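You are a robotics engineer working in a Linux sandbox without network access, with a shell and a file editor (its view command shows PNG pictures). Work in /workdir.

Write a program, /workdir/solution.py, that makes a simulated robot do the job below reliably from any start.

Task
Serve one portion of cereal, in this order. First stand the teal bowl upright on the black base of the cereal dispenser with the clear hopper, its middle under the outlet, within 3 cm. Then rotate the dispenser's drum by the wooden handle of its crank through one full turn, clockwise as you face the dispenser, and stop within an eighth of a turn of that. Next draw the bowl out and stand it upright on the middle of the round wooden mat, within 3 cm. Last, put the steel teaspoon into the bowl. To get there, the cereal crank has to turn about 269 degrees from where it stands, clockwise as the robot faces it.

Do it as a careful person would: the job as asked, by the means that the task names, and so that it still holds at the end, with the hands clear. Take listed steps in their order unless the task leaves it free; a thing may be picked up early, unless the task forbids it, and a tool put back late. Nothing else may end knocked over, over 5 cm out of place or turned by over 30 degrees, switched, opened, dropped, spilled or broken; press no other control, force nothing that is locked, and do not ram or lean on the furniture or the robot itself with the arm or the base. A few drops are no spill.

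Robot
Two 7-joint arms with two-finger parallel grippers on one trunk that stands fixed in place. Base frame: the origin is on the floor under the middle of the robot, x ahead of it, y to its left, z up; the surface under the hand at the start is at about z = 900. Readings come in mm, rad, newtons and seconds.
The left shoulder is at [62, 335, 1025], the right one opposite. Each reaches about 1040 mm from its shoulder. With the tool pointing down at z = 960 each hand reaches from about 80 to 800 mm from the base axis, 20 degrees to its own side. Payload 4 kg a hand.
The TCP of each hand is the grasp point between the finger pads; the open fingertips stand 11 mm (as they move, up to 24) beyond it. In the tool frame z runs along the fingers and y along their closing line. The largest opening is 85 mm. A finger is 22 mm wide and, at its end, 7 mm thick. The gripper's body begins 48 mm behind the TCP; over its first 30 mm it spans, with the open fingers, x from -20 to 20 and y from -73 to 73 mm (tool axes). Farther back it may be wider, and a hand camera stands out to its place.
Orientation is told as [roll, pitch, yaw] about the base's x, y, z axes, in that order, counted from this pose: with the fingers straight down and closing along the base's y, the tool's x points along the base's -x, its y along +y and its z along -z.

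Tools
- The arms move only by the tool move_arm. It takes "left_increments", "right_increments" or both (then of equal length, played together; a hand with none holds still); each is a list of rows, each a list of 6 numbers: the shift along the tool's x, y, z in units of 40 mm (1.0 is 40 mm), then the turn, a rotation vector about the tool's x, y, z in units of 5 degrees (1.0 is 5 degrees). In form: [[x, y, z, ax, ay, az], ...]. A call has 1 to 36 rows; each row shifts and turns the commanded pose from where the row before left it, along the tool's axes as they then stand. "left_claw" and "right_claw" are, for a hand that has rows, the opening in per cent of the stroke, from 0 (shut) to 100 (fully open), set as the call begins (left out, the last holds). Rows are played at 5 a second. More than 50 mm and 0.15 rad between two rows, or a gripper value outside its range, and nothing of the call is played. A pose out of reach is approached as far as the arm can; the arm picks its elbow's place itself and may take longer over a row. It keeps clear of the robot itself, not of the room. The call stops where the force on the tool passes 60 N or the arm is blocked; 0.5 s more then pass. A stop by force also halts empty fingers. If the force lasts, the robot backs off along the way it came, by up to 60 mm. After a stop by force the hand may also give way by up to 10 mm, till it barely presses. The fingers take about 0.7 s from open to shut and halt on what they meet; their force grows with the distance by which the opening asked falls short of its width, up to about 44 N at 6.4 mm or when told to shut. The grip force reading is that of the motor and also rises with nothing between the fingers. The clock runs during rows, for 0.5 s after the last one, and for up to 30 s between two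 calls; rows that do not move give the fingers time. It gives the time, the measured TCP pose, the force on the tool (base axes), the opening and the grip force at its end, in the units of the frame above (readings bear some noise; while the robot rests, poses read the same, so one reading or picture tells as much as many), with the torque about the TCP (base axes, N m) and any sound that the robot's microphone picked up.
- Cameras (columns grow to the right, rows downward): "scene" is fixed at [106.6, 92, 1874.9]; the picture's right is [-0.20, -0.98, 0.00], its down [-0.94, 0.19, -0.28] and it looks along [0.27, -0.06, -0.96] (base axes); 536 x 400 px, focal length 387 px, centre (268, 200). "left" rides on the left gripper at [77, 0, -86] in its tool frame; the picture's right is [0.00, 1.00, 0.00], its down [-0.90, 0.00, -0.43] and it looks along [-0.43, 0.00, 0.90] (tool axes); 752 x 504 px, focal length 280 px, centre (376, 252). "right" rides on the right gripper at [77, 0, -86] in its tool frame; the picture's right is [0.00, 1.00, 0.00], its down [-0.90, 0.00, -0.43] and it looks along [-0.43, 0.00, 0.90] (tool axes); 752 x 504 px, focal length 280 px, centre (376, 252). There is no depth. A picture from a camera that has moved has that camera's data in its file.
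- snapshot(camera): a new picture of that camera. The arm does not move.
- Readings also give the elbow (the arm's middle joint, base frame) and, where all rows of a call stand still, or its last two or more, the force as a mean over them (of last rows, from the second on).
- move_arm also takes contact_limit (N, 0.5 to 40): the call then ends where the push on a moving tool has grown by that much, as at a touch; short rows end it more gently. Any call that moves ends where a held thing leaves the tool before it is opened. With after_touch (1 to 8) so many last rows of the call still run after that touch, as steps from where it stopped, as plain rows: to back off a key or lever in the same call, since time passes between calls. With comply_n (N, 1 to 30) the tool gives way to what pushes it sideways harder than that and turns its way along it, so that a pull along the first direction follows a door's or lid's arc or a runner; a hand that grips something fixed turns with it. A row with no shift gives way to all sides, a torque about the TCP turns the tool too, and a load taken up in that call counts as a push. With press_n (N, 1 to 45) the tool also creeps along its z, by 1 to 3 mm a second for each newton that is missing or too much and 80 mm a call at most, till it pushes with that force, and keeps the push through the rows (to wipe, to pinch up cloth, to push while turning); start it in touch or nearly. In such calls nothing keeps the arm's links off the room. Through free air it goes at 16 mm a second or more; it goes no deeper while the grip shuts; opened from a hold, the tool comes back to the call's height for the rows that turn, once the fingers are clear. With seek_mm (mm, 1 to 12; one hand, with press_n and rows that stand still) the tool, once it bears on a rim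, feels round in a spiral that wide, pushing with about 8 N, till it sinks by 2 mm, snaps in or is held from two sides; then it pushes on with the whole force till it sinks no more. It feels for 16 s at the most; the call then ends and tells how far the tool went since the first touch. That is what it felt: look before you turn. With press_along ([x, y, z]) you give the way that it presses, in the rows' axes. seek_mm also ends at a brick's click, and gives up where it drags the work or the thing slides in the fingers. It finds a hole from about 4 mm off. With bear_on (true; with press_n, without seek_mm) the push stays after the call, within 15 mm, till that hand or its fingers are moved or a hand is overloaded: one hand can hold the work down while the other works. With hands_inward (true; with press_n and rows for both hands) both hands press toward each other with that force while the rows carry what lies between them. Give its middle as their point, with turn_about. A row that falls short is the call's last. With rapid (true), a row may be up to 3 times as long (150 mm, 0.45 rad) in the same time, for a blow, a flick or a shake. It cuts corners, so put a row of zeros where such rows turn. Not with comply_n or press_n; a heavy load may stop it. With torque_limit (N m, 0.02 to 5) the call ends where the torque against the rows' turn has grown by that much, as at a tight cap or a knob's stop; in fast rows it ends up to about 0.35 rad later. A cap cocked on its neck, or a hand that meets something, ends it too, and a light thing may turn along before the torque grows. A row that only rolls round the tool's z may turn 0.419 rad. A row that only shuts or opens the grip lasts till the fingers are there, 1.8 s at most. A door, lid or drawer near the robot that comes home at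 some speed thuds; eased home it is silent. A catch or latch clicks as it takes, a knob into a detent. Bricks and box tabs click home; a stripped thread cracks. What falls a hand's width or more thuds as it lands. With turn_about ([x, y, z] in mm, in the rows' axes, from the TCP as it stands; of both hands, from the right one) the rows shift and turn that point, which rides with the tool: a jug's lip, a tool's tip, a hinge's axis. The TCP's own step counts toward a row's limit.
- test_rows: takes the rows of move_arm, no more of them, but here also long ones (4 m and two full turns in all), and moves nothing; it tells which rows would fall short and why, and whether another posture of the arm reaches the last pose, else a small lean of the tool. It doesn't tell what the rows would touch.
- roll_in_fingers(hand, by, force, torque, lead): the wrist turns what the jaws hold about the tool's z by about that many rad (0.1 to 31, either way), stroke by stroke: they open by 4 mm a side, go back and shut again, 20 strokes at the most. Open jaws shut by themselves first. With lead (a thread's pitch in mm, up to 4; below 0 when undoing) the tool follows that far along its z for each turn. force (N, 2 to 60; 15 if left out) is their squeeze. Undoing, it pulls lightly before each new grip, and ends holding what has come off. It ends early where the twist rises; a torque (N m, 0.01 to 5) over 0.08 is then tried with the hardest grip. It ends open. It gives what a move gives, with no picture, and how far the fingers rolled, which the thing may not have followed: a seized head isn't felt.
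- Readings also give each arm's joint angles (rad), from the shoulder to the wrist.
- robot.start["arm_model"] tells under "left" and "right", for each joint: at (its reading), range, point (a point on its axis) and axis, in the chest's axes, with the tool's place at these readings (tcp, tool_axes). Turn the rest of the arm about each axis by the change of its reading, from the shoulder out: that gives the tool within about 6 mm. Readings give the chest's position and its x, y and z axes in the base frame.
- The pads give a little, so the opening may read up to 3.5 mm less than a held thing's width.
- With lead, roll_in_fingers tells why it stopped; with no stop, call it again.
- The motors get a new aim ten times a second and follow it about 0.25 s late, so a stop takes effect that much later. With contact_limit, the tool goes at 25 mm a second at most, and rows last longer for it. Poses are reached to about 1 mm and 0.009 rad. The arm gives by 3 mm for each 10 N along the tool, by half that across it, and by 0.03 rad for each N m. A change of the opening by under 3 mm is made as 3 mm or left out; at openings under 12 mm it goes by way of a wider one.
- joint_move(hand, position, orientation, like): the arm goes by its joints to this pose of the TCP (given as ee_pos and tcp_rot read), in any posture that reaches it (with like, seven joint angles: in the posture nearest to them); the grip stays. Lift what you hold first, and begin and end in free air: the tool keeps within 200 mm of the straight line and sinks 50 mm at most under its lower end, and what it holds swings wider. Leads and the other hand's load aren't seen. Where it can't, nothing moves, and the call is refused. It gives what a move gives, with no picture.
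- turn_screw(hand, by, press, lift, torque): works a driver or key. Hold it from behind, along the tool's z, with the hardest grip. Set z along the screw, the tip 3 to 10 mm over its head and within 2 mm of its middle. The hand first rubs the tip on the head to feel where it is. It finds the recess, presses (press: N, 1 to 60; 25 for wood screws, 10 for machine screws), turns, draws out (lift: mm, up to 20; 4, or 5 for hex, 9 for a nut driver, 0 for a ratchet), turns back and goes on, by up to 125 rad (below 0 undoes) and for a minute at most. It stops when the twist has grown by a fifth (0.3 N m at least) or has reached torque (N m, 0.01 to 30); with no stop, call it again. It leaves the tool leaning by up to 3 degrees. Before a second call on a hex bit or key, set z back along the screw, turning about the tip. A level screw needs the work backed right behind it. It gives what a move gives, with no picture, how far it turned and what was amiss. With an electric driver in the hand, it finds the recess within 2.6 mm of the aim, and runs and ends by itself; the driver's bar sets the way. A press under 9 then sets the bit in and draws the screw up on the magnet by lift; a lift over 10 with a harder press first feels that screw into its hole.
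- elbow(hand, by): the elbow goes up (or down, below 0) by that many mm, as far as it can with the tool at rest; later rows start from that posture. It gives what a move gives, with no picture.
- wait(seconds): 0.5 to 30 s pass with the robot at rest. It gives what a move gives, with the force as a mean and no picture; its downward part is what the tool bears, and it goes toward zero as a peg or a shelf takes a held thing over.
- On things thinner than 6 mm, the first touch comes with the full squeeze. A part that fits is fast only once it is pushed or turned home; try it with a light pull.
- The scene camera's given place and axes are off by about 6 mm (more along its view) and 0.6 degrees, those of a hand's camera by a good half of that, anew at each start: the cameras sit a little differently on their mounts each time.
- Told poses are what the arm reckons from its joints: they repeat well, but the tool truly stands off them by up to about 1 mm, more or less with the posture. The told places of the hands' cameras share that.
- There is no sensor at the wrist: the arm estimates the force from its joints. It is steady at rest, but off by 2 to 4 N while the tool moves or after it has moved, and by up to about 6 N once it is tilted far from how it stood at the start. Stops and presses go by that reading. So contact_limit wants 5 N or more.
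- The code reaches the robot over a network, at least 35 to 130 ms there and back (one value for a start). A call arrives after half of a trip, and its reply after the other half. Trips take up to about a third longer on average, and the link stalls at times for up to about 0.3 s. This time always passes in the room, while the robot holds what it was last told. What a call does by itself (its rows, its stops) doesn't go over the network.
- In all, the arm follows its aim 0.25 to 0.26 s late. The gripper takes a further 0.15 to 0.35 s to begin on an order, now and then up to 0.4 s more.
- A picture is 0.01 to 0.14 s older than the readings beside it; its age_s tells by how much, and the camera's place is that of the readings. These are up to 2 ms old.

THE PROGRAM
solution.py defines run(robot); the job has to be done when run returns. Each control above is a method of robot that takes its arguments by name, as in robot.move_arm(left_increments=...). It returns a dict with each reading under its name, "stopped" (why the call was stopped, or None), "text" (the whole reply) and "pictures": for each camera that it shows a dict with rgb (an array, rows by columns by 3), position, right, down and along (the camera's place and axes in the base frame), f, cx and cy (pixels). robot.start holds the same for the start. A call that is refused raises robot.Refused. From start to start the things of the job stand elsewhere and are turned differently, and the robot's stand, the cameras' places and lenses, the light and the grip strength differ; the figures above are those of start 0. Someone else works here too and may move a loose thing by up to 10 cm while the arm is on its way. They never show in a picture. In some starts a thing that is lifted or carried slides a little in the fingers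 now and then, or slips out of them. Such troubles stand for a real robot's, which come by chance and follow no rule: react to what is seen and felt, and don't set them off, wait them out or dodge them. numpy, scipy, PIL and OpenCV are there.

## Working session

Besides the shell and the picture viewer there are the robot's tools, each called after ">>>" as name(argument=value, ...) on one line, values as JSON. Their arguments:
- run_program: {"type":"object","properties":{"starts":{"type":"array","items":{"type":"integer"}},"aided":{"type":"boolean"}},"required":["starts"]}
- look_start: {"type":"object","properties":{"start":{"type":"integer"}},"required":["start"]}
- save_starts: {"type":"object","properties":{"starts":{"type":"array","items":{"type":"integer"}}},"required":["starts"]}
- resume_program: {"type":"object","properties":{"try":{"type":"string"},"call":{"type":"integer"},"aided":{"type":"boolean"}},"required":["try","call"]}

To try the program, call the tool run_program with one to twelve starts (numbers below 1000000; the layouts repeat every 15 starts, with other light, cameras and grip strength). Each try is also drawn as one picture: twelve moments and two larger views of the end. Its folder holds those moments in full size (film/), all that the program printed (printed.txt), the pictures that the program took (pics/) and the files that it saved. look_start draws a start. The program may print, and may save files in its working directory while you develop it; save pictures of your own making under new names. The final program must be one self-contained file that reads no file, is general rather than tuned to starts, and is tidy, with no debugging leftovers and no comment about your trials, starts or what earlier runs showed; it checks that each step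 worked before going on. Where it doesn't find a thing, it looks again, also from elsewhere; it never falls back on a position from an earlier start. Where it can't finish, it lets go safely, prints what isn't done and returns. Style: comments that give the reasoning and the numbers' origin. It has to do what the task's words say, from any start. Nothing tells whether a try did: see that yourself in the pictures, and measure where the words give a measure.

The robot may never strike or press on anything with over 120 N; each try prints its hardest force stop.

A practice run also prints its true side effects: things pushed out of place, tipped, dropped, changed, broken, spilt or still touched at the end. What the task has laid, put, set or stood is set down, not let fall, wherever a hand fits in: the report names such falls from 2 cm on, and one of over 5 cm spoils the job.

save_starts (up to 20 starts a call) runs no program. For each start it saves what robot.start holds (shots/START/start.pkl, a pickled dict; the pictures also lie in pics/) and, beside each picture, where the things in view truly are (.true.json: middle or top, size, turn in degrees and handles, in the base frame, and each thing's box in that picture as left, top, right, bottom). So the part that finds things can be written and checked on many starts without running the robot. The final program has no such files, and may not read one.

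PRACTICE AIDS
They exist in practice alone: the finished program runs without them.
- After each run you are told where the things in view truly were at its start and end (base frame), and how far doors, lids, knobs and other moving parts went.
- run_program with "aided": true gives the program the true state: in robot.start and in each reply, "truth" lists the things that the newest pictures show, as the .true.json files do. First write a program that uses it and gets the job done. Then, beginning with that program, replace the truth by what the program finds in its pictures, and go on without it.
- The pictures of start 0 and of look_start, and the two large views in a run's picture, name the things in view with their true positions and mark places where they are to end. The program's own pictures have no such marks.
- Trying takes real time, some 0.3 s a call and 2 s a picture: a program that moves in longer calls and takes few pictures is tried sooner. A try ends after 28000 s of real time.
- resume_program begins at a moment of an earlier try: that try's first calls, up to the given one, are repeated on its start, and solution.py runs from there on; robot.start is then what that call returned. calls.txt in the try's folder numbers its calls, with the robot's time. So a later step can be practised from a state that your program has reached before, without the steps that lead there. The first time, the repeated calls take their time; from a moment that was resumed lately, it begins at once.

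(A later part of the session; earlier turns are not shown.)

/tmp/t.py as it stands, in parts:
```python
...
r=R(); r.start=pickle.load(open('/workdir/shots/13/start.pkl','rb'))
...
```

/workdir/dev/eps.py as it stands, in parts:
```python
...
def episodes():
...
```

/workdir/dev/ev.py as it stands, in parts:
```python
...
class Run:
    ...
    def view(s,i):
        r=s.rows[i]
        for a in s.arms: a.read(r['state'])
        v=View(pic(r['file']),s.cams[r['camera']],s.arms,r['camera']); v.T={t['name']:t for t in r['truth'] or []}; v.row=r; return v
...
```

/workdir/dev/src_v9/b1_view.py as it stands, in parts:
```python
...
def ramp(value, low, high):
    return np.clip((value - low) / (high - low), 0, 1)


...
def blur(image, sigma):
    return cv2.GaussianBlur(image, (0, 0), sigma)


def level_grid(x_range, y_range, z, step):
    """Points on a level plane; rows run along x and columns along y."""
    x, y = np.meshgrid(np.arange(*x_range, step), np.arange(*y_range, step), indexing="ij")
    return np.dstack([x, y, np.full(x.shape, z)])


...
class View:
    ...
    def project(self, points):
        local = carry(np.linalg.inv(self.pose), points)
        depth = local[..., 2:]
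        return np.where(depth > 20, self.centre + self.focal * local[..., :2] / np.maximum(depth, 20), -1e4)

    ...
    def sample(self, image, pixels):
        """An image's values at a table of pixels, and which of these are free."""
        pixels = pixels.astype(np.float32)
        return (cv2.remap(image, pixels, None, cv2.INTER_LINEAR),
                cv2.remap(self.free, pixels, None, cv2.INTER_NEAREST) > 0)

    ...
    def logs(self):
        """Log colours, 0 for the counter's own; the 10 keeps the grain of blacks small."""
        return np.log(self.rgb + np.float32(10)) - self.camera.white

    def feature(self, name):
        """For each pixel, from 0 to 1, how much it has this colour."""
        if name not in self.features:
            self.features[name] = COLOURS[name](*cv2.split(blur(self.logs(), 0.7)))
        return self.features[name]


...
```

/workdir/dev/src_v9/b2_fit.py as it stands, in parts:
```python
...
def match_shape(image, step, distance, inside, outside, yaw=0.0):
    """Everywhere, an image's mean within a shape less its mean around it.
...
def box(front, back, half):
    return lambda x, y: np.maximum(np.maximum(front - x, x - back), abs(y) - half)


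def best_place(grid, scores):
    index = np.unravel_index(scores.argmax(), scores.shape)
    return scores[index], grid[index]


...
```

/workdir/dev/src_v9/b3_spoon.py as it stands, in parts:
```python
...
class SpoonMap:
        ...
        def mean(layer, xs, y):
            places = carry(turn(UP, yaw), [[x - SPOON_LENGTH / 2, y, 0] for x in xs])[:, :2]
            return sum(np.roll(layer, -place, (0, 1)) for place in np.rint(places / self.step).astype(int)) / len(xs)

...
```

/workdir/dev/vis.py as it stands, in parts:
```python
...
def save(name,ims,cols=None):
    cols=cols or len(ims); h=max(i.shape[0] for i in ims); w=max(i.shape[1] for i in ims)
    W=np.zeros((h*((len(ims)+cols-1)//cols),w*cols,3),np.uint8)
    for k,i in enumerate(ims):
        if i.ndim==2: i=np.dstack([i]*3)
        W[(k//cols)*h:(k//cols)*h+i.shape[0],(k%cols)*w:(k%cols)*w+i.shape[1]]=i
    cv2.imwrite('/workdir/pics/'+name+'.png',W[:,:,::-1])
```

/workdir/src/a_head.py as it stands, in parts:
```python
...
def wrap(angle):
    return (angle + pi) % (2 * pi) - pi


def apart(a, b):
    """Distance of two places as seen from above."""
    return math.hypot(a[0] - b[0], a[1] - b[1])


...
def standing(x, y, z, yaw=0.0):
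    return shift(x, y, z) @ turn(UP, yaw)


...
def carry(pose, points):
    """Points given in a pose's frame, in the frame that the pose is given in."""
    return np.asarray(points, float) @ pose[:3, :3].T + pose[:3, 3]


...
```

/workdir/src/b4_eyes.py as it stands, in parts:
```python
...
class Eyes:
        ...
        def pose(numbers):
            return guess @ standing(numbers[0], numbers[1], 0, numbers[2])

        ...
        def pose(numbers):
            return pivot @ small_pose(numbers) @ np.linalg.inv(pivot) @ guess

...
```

View /workdir/pics/m.png

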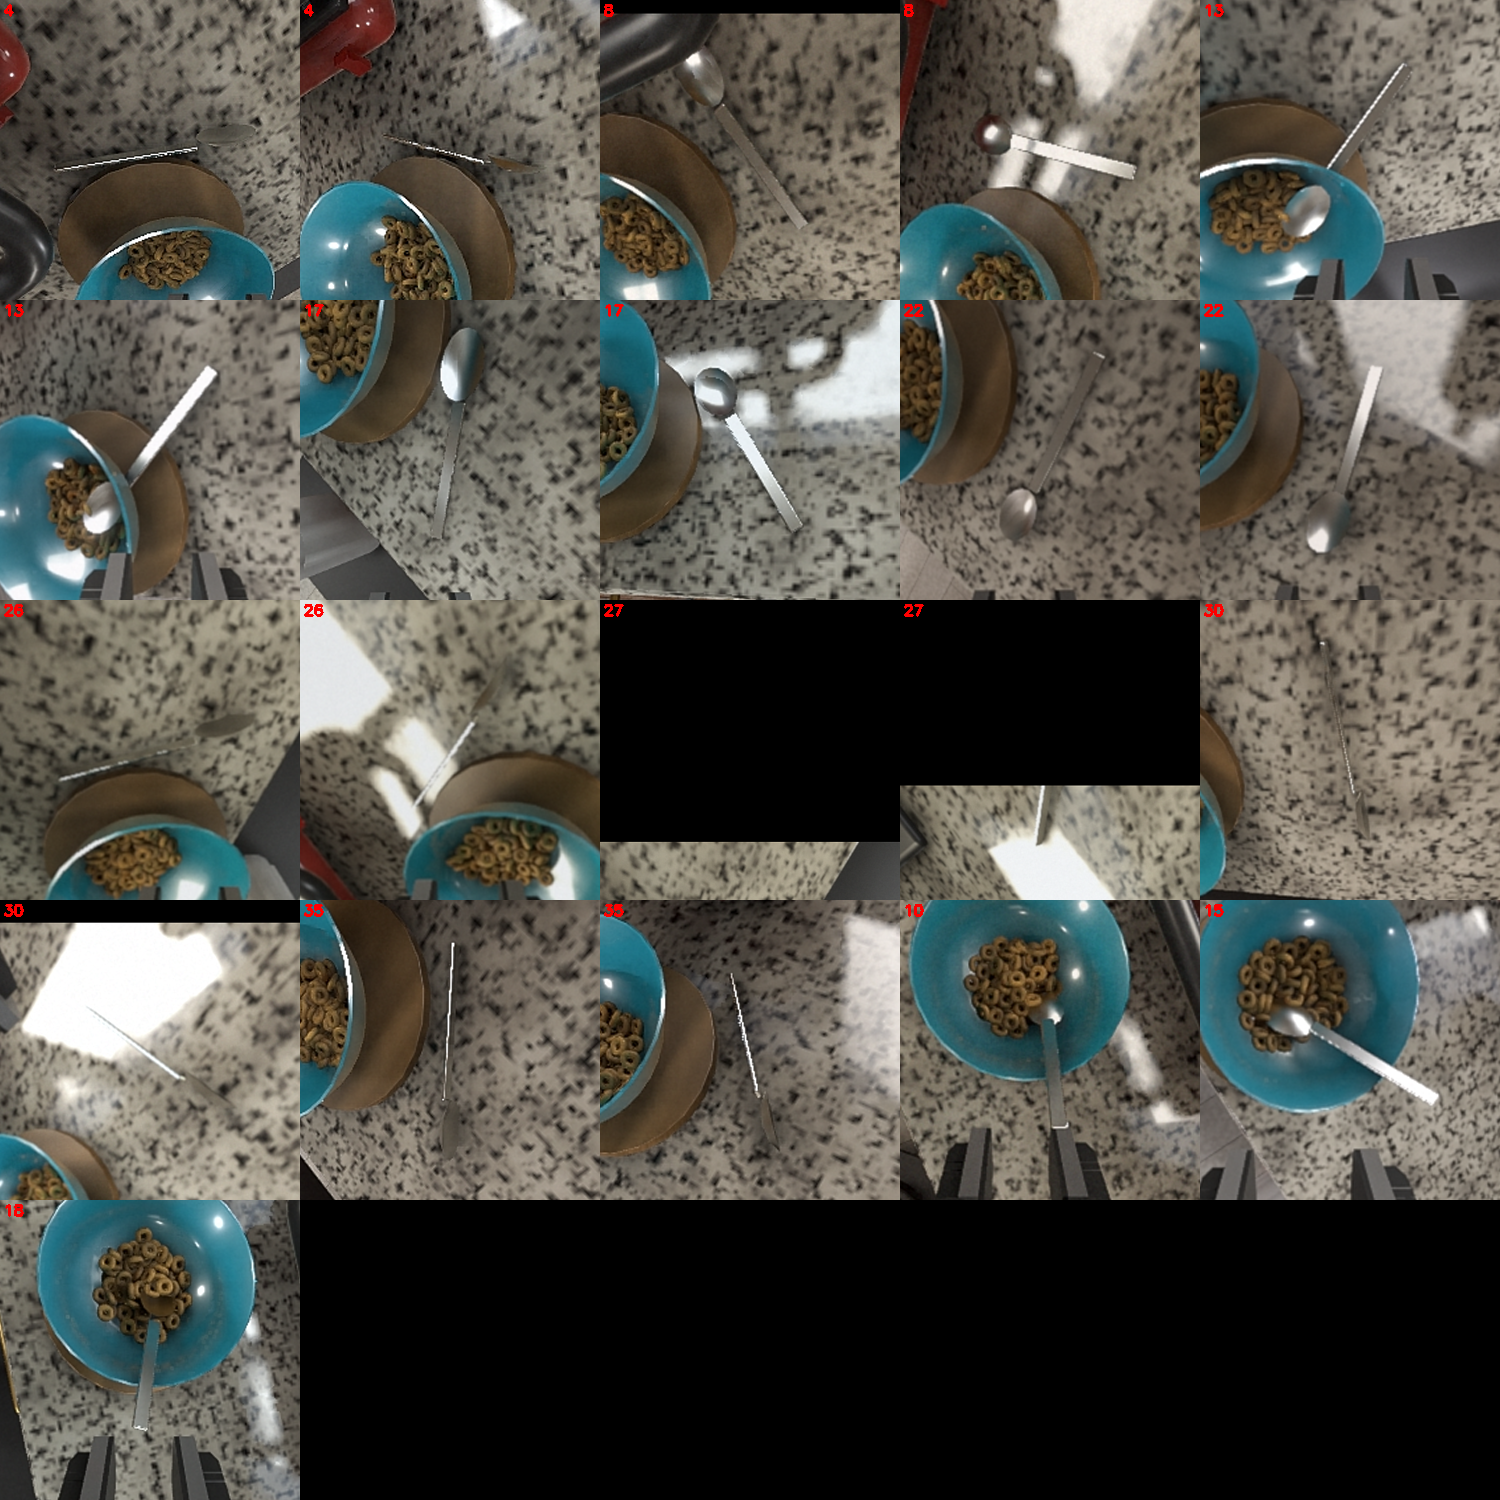

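```bash
cd /workdir; for s in 60 62 66 74 68; do echo "=== $s"; cut -c1-260 runs/013_start$s/log.txt | sed 's/ real [0-9]*//; s/ q \[[^]]*\]//' | awk '/STEP put/{p=1} p' | grep -E "grasp_spoon|^touch|go move|move_spoon go|TROUBLE|spoon near" | grep -v "snap" | head -34 | cut -c1-170; done | head -120
```

```text
=== 60
spoon near 1.1415358637002562 [-1.   2.4] [ 372.9 -153.9  900. ]
spoon near 1.1339345145822892 [0. 0.] [ 372.9 -153.9  900. ]
230 move_arm grasp_spoon move left t 408.2 [379.1, -154.6, 932.5] F [-1.5, -0.8, 1.8] gap 26.8  
231 move_arm grasp_spoon move left t 411.0 [379.0, -153.2, 923.9] F [-1.2, -1.0, 1.0] gap 26.8  stopped in row 11 (left hand): the force on the tool changed by as much as
touch -0.1048848192508558
232 move_arm grasp_spoon move left t 412.0 [379.0, -153.3, 923.9] F [-1.4, -1.0, 2.6] gap 26.8  
TROUBLE the fingers did not shut on the spoon's handle
spoon near 1.0347951795912131 [-1.   2.4] [ 472.8 -162.8  900. ]
spoon near 1.062393765980219 [0. 0.] [ 472.8 -162.8  900. ]
271 move_arm grasp_spoon move left t 505.1 [469.9, -163.6, 935.7] F [-0.8, 0.2, 1.3] gap 28.0  
272 move_arm grasp_spoon move left t 507.9 [468.8, -162.7, 926.3] F [-0.5, -0.4, 2.0] gap 28.0  stopped in row 11 (left hand): the force on the tool changed by as much as
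touch -0.10407887650706016
273 move_arm grasp_spoon move left t 508.9 [468.8, -162.6, 926.3] F [-0.1, -0.4, 3.4] gap 28.0  
275 move_arm go move left t 513.5 [469.3, -162.2, 969.7] F [0.4, -1.2, -1.6] gap 9.6  
276 move_arm go move left t 517.3 [353.5, 107.2, 970.5] F [-0.3, -1.2, -0.6] gap 9.6  
280 move_arm go move left t 519.3 [347.9, 123.0, 1007.6] F [-0.7, -0.5, -0.1] gap 9.6  
281 move_arm go move left t 521.1 [347.7, 122.8, 1007.3] F [-1.2, -0.1, 0.1] gap 25.2  
282 move_arm go move left t 522.1 [344.2, 117.3, 1021.5] F [-0.3, 0.8, -0.8] gap 25.2  
283 move_arm go move left t 524.5 [344.3, 117.4, 1021.5] F [-0.4, 0.8, -0.8] gap 0.0  
TROUBLE the left arm was stopped (injected slip)
spoon near 1.447963107505925 [1. 0.] [350.4 136.9 900. ]
spoon near 1.452934320805328 [0. 0.] [350.4 136.9 900. ]
320 move_arm grasp_spoon move left t 623.1 [353.2, 141.8, 933.1] F [-0.8, -0.7, 1.4] gap 28.0  
321 move_arm grasp_spoon move left t 625.6 [352.7, 142.3, 923.7] F [-1.2, -0.4, 1.8] gap 28.0  stopped in row 9 (left hand): the force on the tool changed by as much as w
touch -0.2999999999999545
322 move_arm grasp_spoon move left t 626.6 [352.8, 142.3, 923.7] F [-1.2, -0.2, 3.7] gap 28.0  
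324 move_arm go move left t 631.2 [352.3, 142.8, 967.5] F [-1.5, 0.4, -1.9] gap 9.6  
325 move_arm go move left t 632.8 [365.3, 120.1, 968.7] F [-1.8, 1.0, 0.3] gap 9.6  
329 move_arm go move left t 634.9 [351.8, 156.5, 1004.9] F [-0.1, -1.2, -0.6] gap 9.6  
330 move_arm go move left t 636.9 [351.9, 156.2, 1005.3] F [-0.5, -0.7, -0.1] gap 25.6  
331 move_arm go move left t 637.9 [351.8, 156.4, 1020.6] F [-0.4, -1.0, -1.0] gap 25.6  
332 move_arm go move left t 640.3 [351.8, 156.4, 1020.5] F [-0.4, -1.0, -1.1] gap 0.0  
TROUBLE the left arm was stopped (injected slip)
spoon near 1.634166457848602 [1. 0.] [351.4 155.9 900. ]
=== 62
spoon near 1.4980649295831034 [-2.  -2.4] [ 361.1 -223.6  900. ]
spoon near 1.4791033790460433 [ 1. -0.] [ 360.1 -223.3  900. ]
271 move_arm grasp_spoon move left t 492.6 [354.1, -222.5, 933.4] F [-1.3, -0.9, 0.6] gap 26.7  
272 move_arm grasp_spoon move left t 495.2 [354.4, -221.5, 923.8] F [-1.0, -0.1, 0.0] gap 26.7  stopped in row 10 (left hand): the force on the tool changed by as much as
touch -0.2058941222218209
273 move_arm grasp_spoon move left t 496.1 [354.4, -221.6, 923.8] F [-1.1, -0.4, 1.6] gap 26.7  
275 move_arm go move left t 501.1 [354.1, -222.1, 967.2] F [1.6, 0.3, -1.4] gap 9.6  
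276 move_arm go move left t 505.2 [382.0, 148.4, 969.3] F [-2.0, -1.6, 0.0] gap 9.6  
280 move_arm go move left t 506.9 [379.2, 159.8, 1005.1] F [-0.9, -2.3, -0.2] gap 9.6  
281 move_arm go move left t 508.6 [379.1, 159.8, 1005.1] F [-0.9, -2.4, 0.2] gap 25.5  
282 move_arm go move left t 509.6 [379.8, 159.6, 1020.5] F [-1.3, -1.3, -0.2] gap 25.5  
283 move_arm go move left t 511.9 [379.8, 159.6, 1020.5] F [-1.3, -1.2, -0.2] gap 0.0  
TROUBLE the left arm was stopped (injected slip)
spoon near 1.4163357271965475 [-1.  0.] [379.7 160.7 900. ]
spoon near 1.4119811383920644 [-0.  0.] [379.7 160.7 900. ]
320 move_arm grasp_spoon move left t 616.5 [375.6, 156.4, 933.2] F [1.3, 1.9, -1.1] gap 27.9  
321 move_arm grasp_spoon move left t 618.8 [375.9, 156.2, 923.6] F [0.0, -1.2, 1.2] gap 27.9  stopped in row 9 (left hand): the force on the tool changed by as much as wa
touch -0.39999999999997726
322 move_arm grasp_spoon move left t 619.8 [375.9, 156.2, 923.5] F [-0.1, -1.0, 3.4] gap 27.9  
324 move_arm go move left t 624.7 [375.2, 156.7, 967.7] F [1.3, 0.0, 0.4] gap 9.6  
325 move_arm go move left t 626.1 [374.7, 150.1, 969.0] F [-0.3, 1.3, 0.1] gap 9.6  
329 move_arm go move left t 628.0 [372.8, 191.0, 1005.1] F [0.3, 0.2, 2.3] gap 9.6  
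330 move_arm go move left t 629.8 [372.8, 191.1, 1005.2] F [0.6, 0.0, 2.3] gap 25.2  
331 move_arm go move left t 630.8 [373.3, 191.4, 1020.9] F [-0.7, 0.4, -0.1] gap 25.2  
332 move_arm go move left t 633.1 [373.4, 191.3, 1020.9] F [-0.7, 0.4, -0.1] gap 0.0  
TROUBLE the left arm was stopped (injected slip)
366 move_arm grasp_spoon move left t 740.0 [373.1, 176.9, 932.9] F [-0.6, -0.2, 0.9] gap 27.9  
367 move_arm grasp_spoon move left t 742.5 [372.2, 176.9, 923.7] F [-0.4, -1.0, 2.9] gap 27.9  stopped in row 9 (left hand): the force on the tool changed by as much as w
touch -0.2999999999999545
368 move_arm grasp_spoon move left t 743.4 [372.7, 177.0, 923.7] F [-1.5, -1.3, 4.6] gap 27.9  
370 move_arm go move left t 747.4 [372.0, 177.0, 936.8] F [-0.1, -1.6, 0.5] gap 9.6  
371 move_arm go move left t 748.6 [373.0, 177.1, 939.2] F [1.3, -1.5, 0.6] gap 9.6  
375 move_arm go move left t 751.3 [408.6, 22.5, 938.6] F [-1.2, -0.1, -0.3] gap 0.0  stopped in row 10 (left hand): the held thing left the tool; the commanded pose is no
TROUBLE the left arm was stopped (stopped in row 10 (left hand): the held thing left the tool)
=== 66
spoon near 1.2075127850420357 [0. 1.] [ 518.3 -138.4  900. ]
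spoon near 1.1785817148166575 [1.  3.4] [ 517.8 -139.6  900. ]
259 move_arm grasp_spoon move left t 524.9 [500.0, -149.4, 934.8] F [-0.9, 1.2, 1.5] gap 26.8  
260 move_arm grasp_spoon move left t 527.6 [500.6, -149.8, 925.5] F [-2.8, 0.5, 1.9] gap 26.8  stopped in row 11 (left hand): the force on the tool changed by as much as 
touch -0.37876285345123506
261 move_arm grasp_spoon move left t 528.7 [500.6, -149.8, 925.5] F [-2.7, 0.7, 3.4] gap 26.8  
TROUBLE the fingers did not shut on the spoon's handle
295 move_arm grasp_spoon move right t 623.7 [436.2, -241.6, 935.3] F [-0.1, 1.4, 0.8] gap 27.6  
296 move_arm grasp_spoon move right t 625.9 [435.7, -241.8, 926.1] F [-1.7, -0.4, 3.0] gap 27.6  stopped in row 8 (right hand): the force on the tool changed by as much a
touch -0.2115616886794669
297 move_arm grasp_spoon move right t 626.9 [435.9, -241.7, 926.1] F [-1.8, -0.2, 5.3] gap 27.6  
299 move_arm go move right t 631.3 [436.4, -241.3, 939.5] F [-1.3, 1.1, 1.2] gap 9.6  
300 move_arm go move right t 632.5 [435.3, -241.8, 941.3] F [-1.0, 2.0, 0.8] gap 9.6  
304 move_arm go move right t 635.8 [494.7, -66.7, 941.4] F [-2.6, 1.0, 2.6] gap 9.6  
305 move_arm go move right t 638.0 [495.2, -67.5, 926.9] F [-1.1, 2.5, 1.4] gap 9.6  
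spoon near 1.3827841767280895 [ 1.  -2.4] [536.9 -43.  900. ]
spoon near 1.483165032516052 [ 1. -0.] [536.1 -43.5 900. ]
320 move_arm grasp_spoon move left t 677.3 [535.3, -44.5, 933.7] F [-0.8, -0.7, -0.2] gap 27.9  
321 move_arm grasp_spoon move left t 680.0 [535.5, -44.5, 925.2] F [-0.1, -0.9, 1.2] gap 27.9  stopped in row 10 (left hand): the force on the tool changed by as much as 
touch -0.5592882298419681
322 move_arm grasp_spoon move left t 681.0 [535.5, -44.5, 925.2] F [-0.2, -0.9, 2.8] gap 27.9  
324 move_arm go move left t 686.0 [534.7, -43.8, 969.0] F [-0.7, 0.8, -1.1] gap 9.6  
325 move_arm go move left t 689.0 [594.4, 23.6, 970.4] F [-1.3, -0.4, -1.2] gap 9.6  
329 move_arm go move left t 690.9 [600.3, 29.4, 1007.6] F [-0.9, -0.1, -1.4] gap 9.6  
330 move_arm go move left t 692.7 [600.3, 29.4, 1007.3] F [-1.3, -0.4, -0.8] gap 25.6  
331 move_arm go move left t 693.7 [599.7, 33.0, 1023.3] F [-0.1, -0.4, -3.1] gap 25.2  
332 move_arm go move left t 695.9 [599.8, 33.1, 1022.7] F [-0.1, -0.2, -2.7] gap 0.0  
TROUBLE the left arm was stopped (injected slip)
spoon near 1.3468866922030729 [1. 1.] [605.  24. 900.]
spoon near 1.1921388381328848 [0. 0.] [605.  24. 900.]
379 move_arm grasp_spoon move left t 815.4 [604.4, 22.8, 934.3] F [-0.5, -0.2, 0.2] gap 27.9  
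380 move_arm grasp_spoon move left t 818.0 [606.1, 22.9, 925.4] F [-1.4, 0.0, 0.7] gap 27.9  stopped in row 10 (left hand): the force on the tool changed by as much as wa
touch -0.3625710166066938
381 move_arm grasp_spoon move left t 819.0 [606.0, 22.9, 925.4] F [-1.5, -0.1, 2.1] gap 27.9  
=== 74
spoon near 1.1615022271209956 [-4.   0.6] [ 528.4 -407.2  900. ]
spoon near 1.2995201857419025 [-1.  0.] [ 528.1 -406.2  900. ]
239 move_arm grasp_spoon move right t 431.2 [527.4, -402.9, 935.3] F [0.2, -2.3, -2.1] gap 28.4  
240 move_arm grasp_spoon move right t 433.8 [527.1, -402.6, 925.7] F [-0.1, -2.1, -1.0] gap 28.4  stopped in row 10 (right hand): the force on the tool changed by as much
touch -0.6907751838878085
241 move_arm grasp_spoon move right t 434.8 [527.1, -402.6, 925.7] F [0.0, -2.3, 1.0] gap 28.4  
243 move_arm go move right t 439.4 [526.9, -402.9, 970.3] F [1.6, -1.6, -1.9] gap 9.7  
244 move_arm go move right t 443.9 [497.6, 25.4, 971.1] F [-0.1, -1.2, -2.2] gap 0.0  stopped in row 20 (right hand): the held thing left the tool; the commanded pose is 
TROUBLE the right arm was stopped (stopped in row 20 (right hand): the held thing left the tool)
spoon near 1.3735585038897375 [0. 1.] [504.7 -16.  900. ]
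spoon near 1.2951367750603813 [-1.  0.] [503.8 -16.3 900. ]
292 move_arm grasp_spoon move left t 550.8 [510.0, -14.3, 933.3] F [1.0, -1.5, 0.2] gap 26.7  
293 move_arm grasp_spoon move left t 553.1 [509.7, -14.5, 924.4] F [-0.4, -0.2, 1.3] gap 26.7  stopped in row 9 (left hand): the force on the tool changed by as much as w
touch 0.39999999999997726
```

```bash
cd /workdir; tail -n 400 runs/013_start66/log.txt | grep -E "^(INJECT|TRUE|SERVED|TROUBLE|stripe)" | tail -12 | cut -c1-250; cat runs/013_start66/printed.txt | tail -15; grep -E "^candidates|^TRUE" runs/013_start6[025]/log.txt | sed -E "s/'name'.*'centre'//; s/'size.*'yaw'//" | cut -c14-200 | head -40; grep -n -B12 "has been moved from the mat" runs/013_start63/log.txt | cut -c1-200 | head -20
```

```text
stripe 0.94278765
SERVED False {'name': 'teaspoon', 'centre': [687.0, 18.0, 902.0], 'size': [128.0, 26.0, 6.0], 'yaw': 148.0, 'tilt': 178, 'foot_top_z': [897.0, 907.0]} [709.0, 140.0, 940.0]
TROUBLE no way was found that the arms can go
stripe 0.9917433
SERVED False {'name': 'teaspoon', 'centre': [687.0, 18.0, 902.0], 'size': [128.0, 26.0, 6.0], 'yaw': 148.0, 'tilt': 178, 'foot_top_z': [897.0, 907.0]} [709.0, 140.0, 940.0]
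TROUBLE no way was found that the arms can go
stripe 0.8112907
SERVED False {'name': 'teaspoon', 'centre': [687.0, 18.0, 902.0], 'size': [128.0, 26.0, 6.0], 'yaw': 148.0, 'tilt': 178, 'foot_top_z': [897.0, 907.0]} [709.0, 140.0, 940.0]
TROUBLE no way was found that the arms can go
stripe 0.91704917
SERVED False {'name': 'teaspoon', 'centre': [687.0, 18.0, 902.0], 'size': [128.0, 26.0, 6.0], 'yaw': 148.0, 'tilt': 178, 'foot_top_z': [897.0, 907.0]} [709.0, 140.0, 940.0]
TROUBLE no way was found that the arms can go
Trying to stand the bowl on the mat: the left arm was stopped (injected slip).
Trying to stand the bowl on the mat: the left arm was stopped (injected slip).
Trying to put the spoon into the bowl: the fingers did not shut on the spoon's handle.
Trying to put the spoon into the bowl: the left arm was stopped (injected slip).
Trying to put the spoon into the bowl: the left arm was stopped (injected slip).
Trying to put the spoon into the bowl: the left arm was stopped (stopped in row 7 (left hand): the held thing left the tool).
Trying to put the spoon into the bowl: the left arm was stopped (injected slip).
Trying to put the spoon into the bowl: the left arm was stopped (injected slip).
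Trying to put the spoon into the bowl: no way was found that the arms can go.
Trying to put the spoon into the bowl: no way was found that the arms can go.
Trying to put the spoon into the bowl: no way was found that the arms can go.
Trying to put the spoon into the bowl: no way was found that the arms can go.
Not done: put the spoon into the bowl; leave the crank at its full turn.
t60/log.txt:candidates (1.35, [374.0, -154.0]) (0.71, [290.0, -106.0]) (0.7, [262.0, -486.0])
t60/log.txt:candidates (1.39, [474.0, -162.0]) (0.7, [370.0, -178.0]) (0.67, [254.0, -468.0])
t60/log.txt:candidates (1.21, [351.0, 136.0]) (0.69, [285.0, 59.0]) (0.53, [301.0, -470.0])
t60/log.txt:TRUE {: [350.0, 136.0, 903.0], : -115.0, 'tilt': 0, 'foot_top_z': [900.0, 906.0]} [288.0, 268.0, 940.0]
t60/log.txt:candidates (1.52, [351.0, 154.0]) (0.67, [262.0, -486.0]) (0.64, [289.0, 63.0])
t60/log.txt:TRUE {: [351.0, 155.0, 903.0], : -115.0, 'tilt': 0, 'foot_top_z': [900.0, 906.0]} [288.0, 268.0, 940.0]
t60/log.txt:candidates (1.17, [376.0, 129.0]) (0.78, [254.0, -468.0]) (0.66, [363.0, 24.0])
t60/log.txt:TRUE {: [375.0, 125.0, 903.0], : -116.0, 'tilt': 0, 'foot_top_z': [900.0, 906.0]} [288.0, 268.0, 940.0]
t60/log.txt:candidates (1.35, [362.0, 128.0]) (0.9, [422.0, 428.0]) (0.72, [363.0, 24.0])
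t60/log.txt:TRUE {: [362.0, 128.0, 903.0], : -104.0, 'tilt': 0, 'foot_top_z': [900.0, 906.0]} [288.0, 268.0, 940.0]
t60/log.txt:candidates (0.66, [300.0, -494.0]) (0.62, [384.0, 255.0]) (0.6, [372.0, 176.0])
t60/log.txt:TRUE {: [369.0, 221.0, 909.0], : -117.0, 'tilt': 90, 'foot_top_z': [892.0, 926.0]} [288.0, 268.0, 940.0]
t60/log.txt:candidates (0.81, [254.0, -468.0]) (0.63, [289.0, 528.0]) (0.61, [286.0, -541.0])
t60/log.txt:TRUE {: [369.0, 221.0, 909.0], : -117.0, 'tilt': 90, 'foot_top_z': [892.0, 926.0]} [288.0, 268.0, 940.0]
t60/log.txt:candidates (0.54, [258.0, -482.0]) (0.53, [392.0, 412.0]) (0.51, [400.0, 279.0])
t60/log.txt:TRUE {: [369.0, 221.0, 909.0], : -117.0, 'tilt': 90, 'foot_top_z': [892.0, 926.0]} [288.0, 268.0, 940.0]
t60/log.txt:candidates (0.66, [262.0, -486.0]) (0.64, [372.0, 176.0]) (0.59, [400.0, 279.0])
t60/log.txt:TRUE {: [369.0, 221.0, 909.0], : -117.0, 'tilt': 90, 'foot_top_z': [892.0, 926.0]} [288.0, 268.0, 940.0]
t62/log.txt:candidates (1.45, [359.0, -223.0]) (0.62, [421.0, -566.0]) (0.52, [407.0, -287.0])
t62/log.txt:candidates (1.19, [378.0, 159.0]) (0.68, [379.0, -561.0]) (0.51, [447.0, -575.0])
t62/log.txt:TRUE {: [379.0, 160.0, 903.0], : 45.0, 'tilt': 0, 'foot_top_z': [900.0, 906.0]} [393.0, 315.0, 940.0]
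t62/log.txt:candidates (1.08, [375.0, 181.0]) (0.6, [443.0, -575.0]) (0.52, [346.0, -615.0])
t62/log.txt:TRUE {: [376.0, 182.0, 903.0], : 56.0, 'tilt': 0, 'foot_top_z': [900.0, 906.0]} [393.0, 315.0, 940.0]
t62/log.txt:candidates (1.24, [408.0, 45.0]) (0.66, [381.0, -561.0]) (0.64, [465.0, 135.0])
t62/log.txt:TRUE {: [410.0, 46.0, 903.0], : 52.0, 'tilt': 0, 'foot_top_z': [900.0, 906.0]} [393.0, 315.0, 940.0]
t62/log.txt:candidates (1.52, [429.0, 215.0]) (0.67, [377.0, -557.0]) (0.6, [445.0, -577.0])
t62/log.txt:TRUE {: [429.0, 214.0, 902.0], : 19.0, 'tilt': 178, 'foot_top_z': [897.0, 907.0]} [393.0, 315.0, 940.0]
t62/log.txt:candidates (1.08, [418.0, 41.0]) (0.65, [344.0, -620.0]) (0.65, [406.0, -574.0])
t62/log.txt:TRUE {: [421.0, 42.0, 902.0], : 17.0, 'tilt': 178, 'foot_top_z': [897.0, 907.0]} [393.0, 315.0, 940.0]
t65/log.txt:candidates (1.02, [241.0, -194.0]) (0.72, [216.0, 242.0]) (0.67, [232.0, -101.0])
t65/log.txt:candidates (1.2, [273.0, 186.0]) (0.68, [351.0, 255.0]) (0.67, [428.0, 361.0])
t65/log.txt:TRUE {: [273.0, 187.0, 903.0], : 55.0, 'tilt': 0, 'foot_top_z': [900.0, 906.0]} [289.0, 341.0, 940.0]
t65/log.txt:candidates (1.33, [278.0, 228.0]) (0.74, [512.0, -504.0]) (0.67, [308.0, -615.0])
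t65/log.txt:TRUE {: [279.0, 230.0, 903.0], : 31.0, 'tilt': 0, 'foot_top_z': [900.0, 906.0]} [289.0, 341.0, 940.0]
651-touch 0.0309180236120028
652-409 move_arm grasp_spoon move right t 812.2 real 2237 [452.1, -177.7, 924.0] F [0.8, -0.3, 2.6] gap 28.4 q [0.2, 0.4, -0.2, 1.8, 0.1, 1.0, -1.2]  
653-410 move_arm fingers move right t 814.6 real 2244 [452.0, -177.9, 924.5] F [-0.4, -1.5, 4.0] gap 9.6 q [0.2, 0.4, -0.2, 1.8, 0.1, 1.0, -1.2]  
654-411 move_arm go move right t 817.0 real 2252 [452.7, -177.7, 967.1] F [-1.2, -1.2, -2.3] gap 9.6 q [0.2, 0.4, -0.2, 1.7, 0.1, 1.1, -1.2]  
655-412 move_arm go move right t 819.6 real 2258 [429.8, -6.8, 968.8] F [0.3, -1.3, -1.1] gap 9.6 q [0.6, 0.5, -0.2, 1.4, 0.1, 1.2, -1.6]  
656-413 snap left (' bowl', [407.0, 74.0, 939.0], 22) ('spoon', [425.0, -2.0, 948.0], 1)
657-414 snap right (' bowl', [407.0, 74.0, 939.0], 22) ('spoon', [425.0, -2.0, 948.0], 1)
658-415 snap scene (' bowl', [407.0, 74.0, 939.0], 22) ('spoon', [425.0, -2.0, 948.0], 1)
659-fit teal [59.] [0.89] [-0.21 -1.79 -2.84  0.38 -0.07  0.  ]
660-416 move_arm move_spoon move right t 830.0 real 2291 [452.4, -178.8, 924.5] F [-0.9, -1.3, 0.2] gap 9.6 q [0.2, 0.4, -0.2, 1.8, 0.1, 1.0, -1.2]  
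661-417 move_arm fingers move right t 832.2 real 2297 [452.4, -178.8, 924.5] F [-0.7, -1.3, -0.5] gap 20.3 q [0.2, 0.4, -0.2, 1.8, 0.1, 1.0, -1.2]  
662-418 move_arm withdraw move right t 833.5 real 2301 [452.0, -178.6, 961.8] F [1.0, 0.3, -1.4] gap 20.3 q [0.2, 0.4, -0.2, 1.7, 0.1, 1.1, -1.2]  
663:TROUBLE the bowl has been moved from the mat
```

View /workdir/runs/013_start66/film.png

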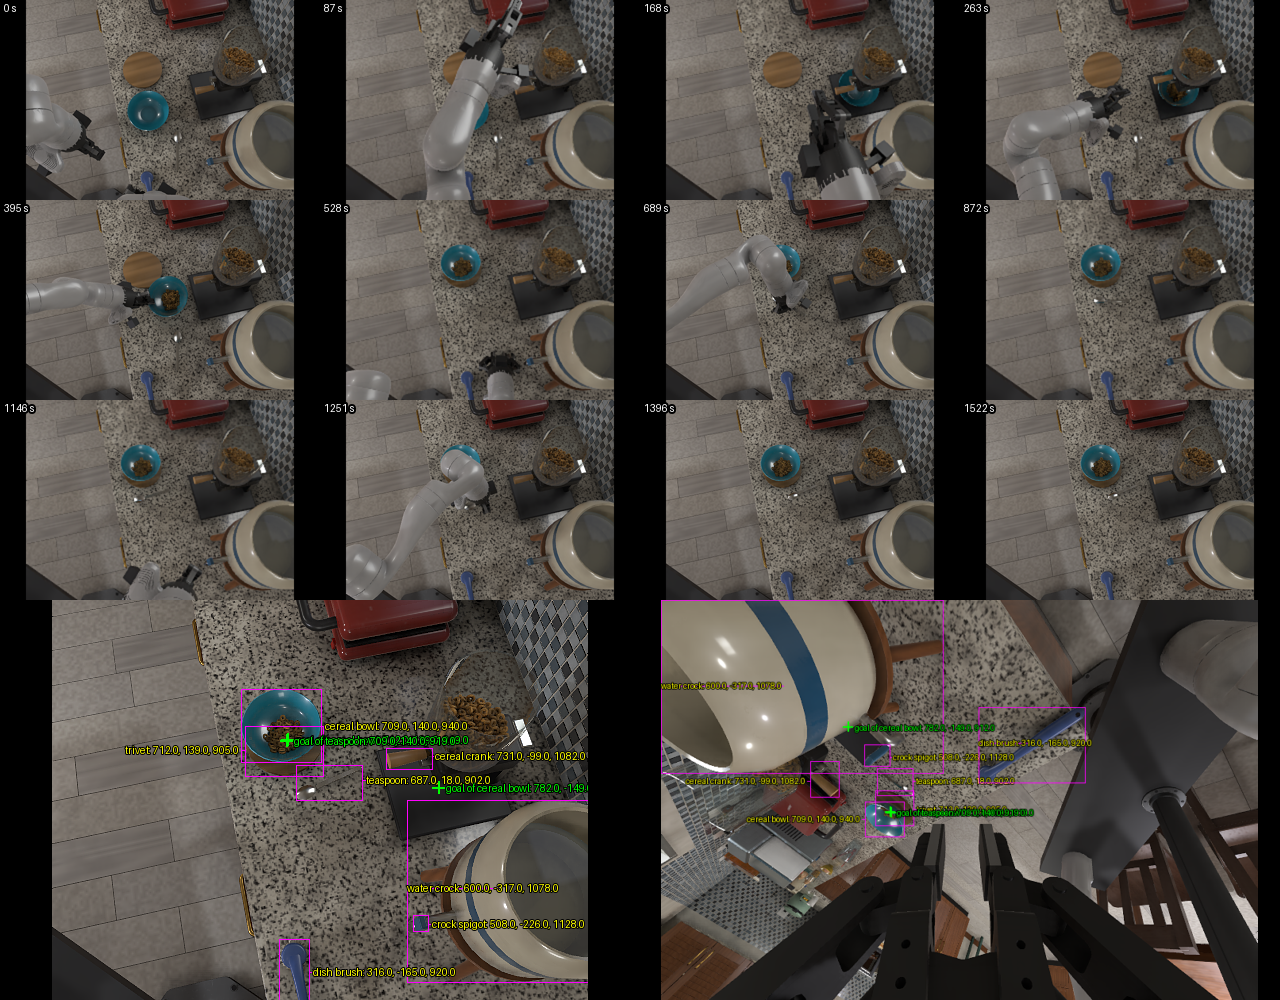

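```bash
cd /workdir/dev; cat > t_diff.py <<'E'
from eps import *
E=episodes(); ims=[]
def rect(v,g):
    l,f=v.sample(v.logs().mean(2),v.project(g)); return l,f
for k in map(int,sys.argv[1:]):
    e=E[k]; r=e['run']; c=e['t']['centre']; g=level_grid((c[0]-110,c[0]+110),(c[1]-110,c[1]+110),900.,1.)
    B=[r.view(i) for i in range(7)]; A=[r.view(i) for i in e['idx'][1:8]]
    for a,b in zip(A,B):
        (la,fa),(lb,fb)=rect(a,g),rect(b,g); d=la-lb; d=blur(d,.8)-blur(d,10)
        im=np.clip(abs(d)*700,0,255)*(fa&fb); ims.append(im.astype(np.uint8))
save('m',ims,7)
E
python t_diff.py 4 26 27 30 35 13
```

```text
(no output)
```

View /workdir/pics/m.png

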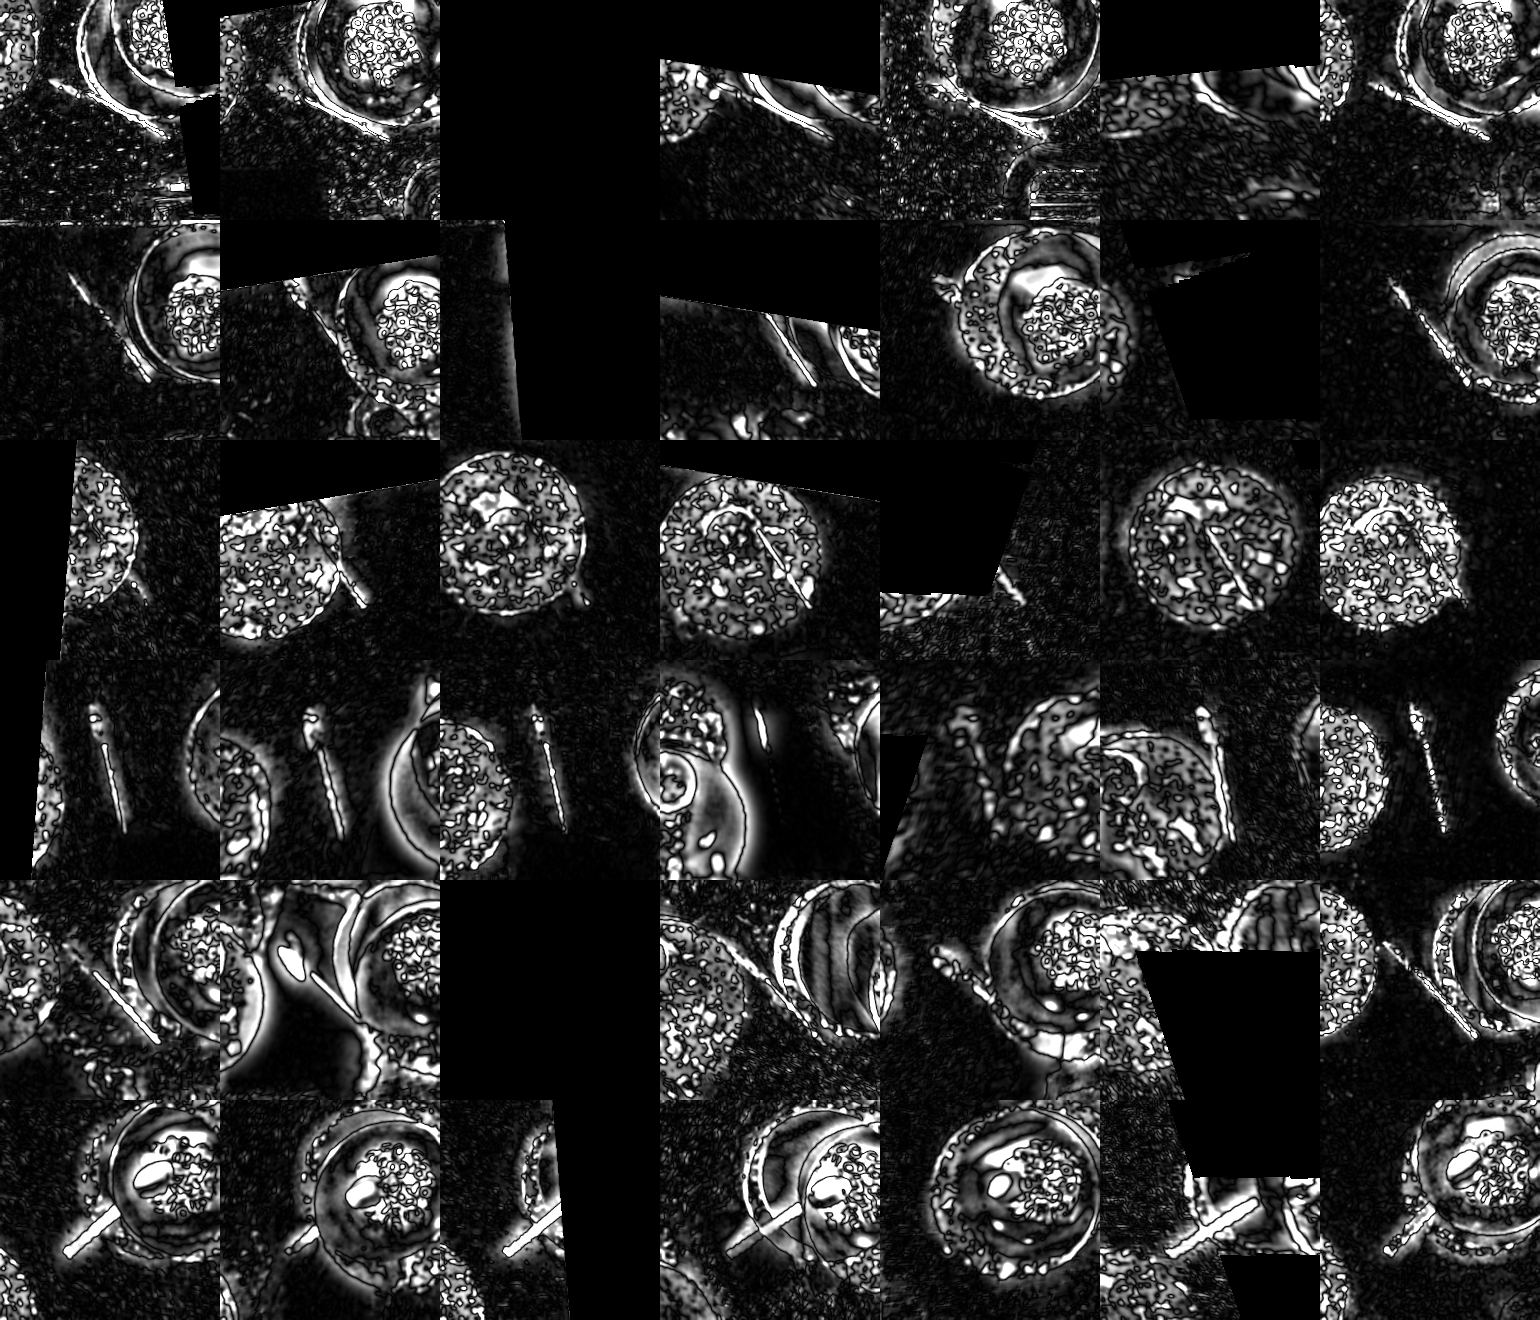

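```bash
cd /workdir/dev; cat > t_new.py <<'E'
from eps import *
E=[e for e in episodes() if e['kind']=='fallen']; ims=[]
def newcomer(views,earlier,place,top=900.):
    grid=level_grid((place[0]-170,place[0]+170),(place[1]-170,place[1]+170),top+9,2.0)
    total=count=0
    for pair in zip(views,earlier):
        eye=pair[0].pose[:3,3]
        behind=eye+(grid-eye)*(eye[2]-top)/(eye[2]-top-9)
        greys,usable=[],True
        for view in pair:
            pixels=view.project(behind)
            grey,free=view.sample(view.logs().mean(2),pixels)
            colour=view.sample(np.maximum(view.feature('teal'),view.feature('wood')),pixels)[0]
            usable=usable&free&(cv2.dilate(colour,None)<0.5); greys.append(grey)
        change=blur((greys[0]-greys[1]),0.5)
        change=change-cv2.medianBlur(change,5) if MED else change-blur(change*usable,5)/(blur(usable.astype(np.float32),5)+1e-3)
        total,count=total+usable*ramp(abs(change),0.04,0.2),count+usable
    change=(total/np.maximum(count,2)).astype(np.float32)
    res=[]
    for yaw in np.radians(range(0,180,3)):
        s,p=best_place(grid,match_shape(change,2.0,box(-64,64,0),(-1,2.5),(7,16),yaw)); res.append((s,p,yaw))
    return max(res,key=lambda r:r[0]),change
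MED=0
g=np.random.default_rng(0)
for k,e in enumerate(E):
    r=e['run']; c=np.array(e['t']['centre']); 
    if e['t']['tilt'] not in (90,14) and k%4: continue
    B=[r.view(i) for i in range(7)]; A=[r.view(i) for i in e['idx'][1:8]]
    (s,p,yaw),ch=newcomer(A,B,c+g.uniform(-40,40,3))
    d=carry(np.linalg.inv(standing(*c,radians(e['t']['yaw']))),p)
    s0=newcomer(A,B,np.array(e['bowl'])+(np.array(e['bowl'])-c)/apart(c,e['bowl'])*130)[0][0]
    print(k,r.name[-2:],e['t']['tilt'],'score %.2f'%s,d[:2].round(),round(math.degrees(wrap(2*(yaw-radians(e['t']['yaw'])))/2)),'elsewhere %.2f'%s0)
    ims.append((ch*255).astype(np.uint8))
save('m',ims,7)
E
python t_new.py; grep -E "fingers move|TROUBLE|spoon near" /workdir/runs/013_start68/log.txt | tail -22 | cut -c1-130
```

```text
0 60 0 score 0.40 [ 6. -3.] -2 elsewhere 0.26
4 60 90 score 0.47 [-1. -1.] 0 elsewhere 0.22
8 62 178 score 0.33 [ 2. -2.] -1 elsewhere 0.22
12 63 14 score 0.26 [-157.   40.] 49 elsewhere 0.20
16 66 0 score 0.35 [-159.   81.] -53 elsewhere 0.28
20 68 0 score 0.36 [2. 1.] 5 elsewhere 0.18
23 68 90 score 0.56 [ 2. -1.] 4 elsewhere 0.19
24 68 90 score 0.33 [57. 14.] 87 elsewhere 0.14
27 72 90 score 0.52 [ 3. -1.] 4 elsewhere 0.20
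28 74 0 score 0.38 [10.  1.] -3 elsewhere 0.24
32 74 90 score 0.51 [ 3. -1.] 2 elsewhere 0.26
488 move_arm fingers move left t 1034.2 real 2719 [284.6, 32.9, 1016.6] F [0.2, -0.1, -0.6] gap 28.1 q [1.2, 0.3, -0.2, 1.8, 0.6, 
493 move_arm fingers move left t 1043.9 real 2742 [311.0, 82.8, 926.2] F [-0.7, -0.5, 5.5] gap 3.0 q [1.1, 0.4, -0.2, 2.0, 0.7, 1.
494 move_arm fingers move left t 1046.4 real 2748 [310.8, 82.8, 926.2] F [0.2, -1.4, 0.3] gap 20.1 q [1.1, 0.4, -0.2, 2.0, 0.7, 1.
TROUBLE the fingers did not shut on the spoon's handle
538 move_arm fingers move left t 1160.3 real 3002 [284.0, 31.6, 1016.6] F [0.2, 0.9, 0.6] gap 28.1 q [1.2, 0.3, -0.2, 1.8, 0.6, 1.
543 move_arm fingers move left t 1169.3 real 3026 [310.2, 81.2, 926.0] F [-0.2, 0.1, 3.6] gap 5.7 q [1.1, 0.4, -0.2, 2.0, 0.7, 1.1
551 move_arm fingers move left t 1180.1 real 3054 [333.1, -77.4, 928.0] F [0.6, 0.4, -0.2] gap 20.1 q [1.0, 0.6, -0.2, 1.5, 0.5, 1
556 move_arm fingers move left t 1187.9 real 3071 [362.9, -57.3, 1034.1] F [-0.5, 0.1, -2.6] gap 28.1 q [0.8, 0.5, -0.1, 1.3, 0.1,
spoon near 0.697316633434016 [-21.   -5.4] [341.7 -74.8 900. ]
TROUBLE the spoon is not where it was seen
598 move_arm fingers move left t 1294.1 real 3315 [346.4, -70.1, 1039.3] F [0.0, 0.4, -0.6] gap 28.1 q [1.0, 0.5, -0.1, 1.3, 0.3, 
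spoon near 0.7025942487431364 [-34.  -5.] [331.4 -85.9 898.6]
TROUBLE the spoon is not where it was seen
638 move_arm fingers move left t 1397.1 real 3545 [345.9, -70.6, 1039.0] F [-0.3, 0.6, -0.2] gap 28.1 q [1.0, 0.5, -0.1, 1.3, 0.3,
spoon near 0.6969835930816435 [-42.8   4.7] [321.6 -86.9 896.7]
TROUBLE the spoon is not where it was seen
677 move_arm fingers move left t 1497.6 real 3774 [346.0, -70.5, 1039.6] F [0.2, 1.1, 0.1] gap 28.1 q [1.0, 0.5, -0.1, 1.3, 0.3, 1
spoon near 0.7193722883733527 [-42.8   4.7] [321.6 -86.9 896.7]
TROUBLE the spoon is not where it was seen
717 move_arm fingers move left t 1598.9 real 4005 [346.2, -70.5, 1039.4] F [-0.5, 0.4, -0.7] gap 28.1 q [1.0, 0.5, -0.1, 1.3, 0.3,
spoon near 0.7230846227902046 [-42.8   4.7] [321.6 -86.9 896.7]
TROUBLE the spoon is not where it was seen
```

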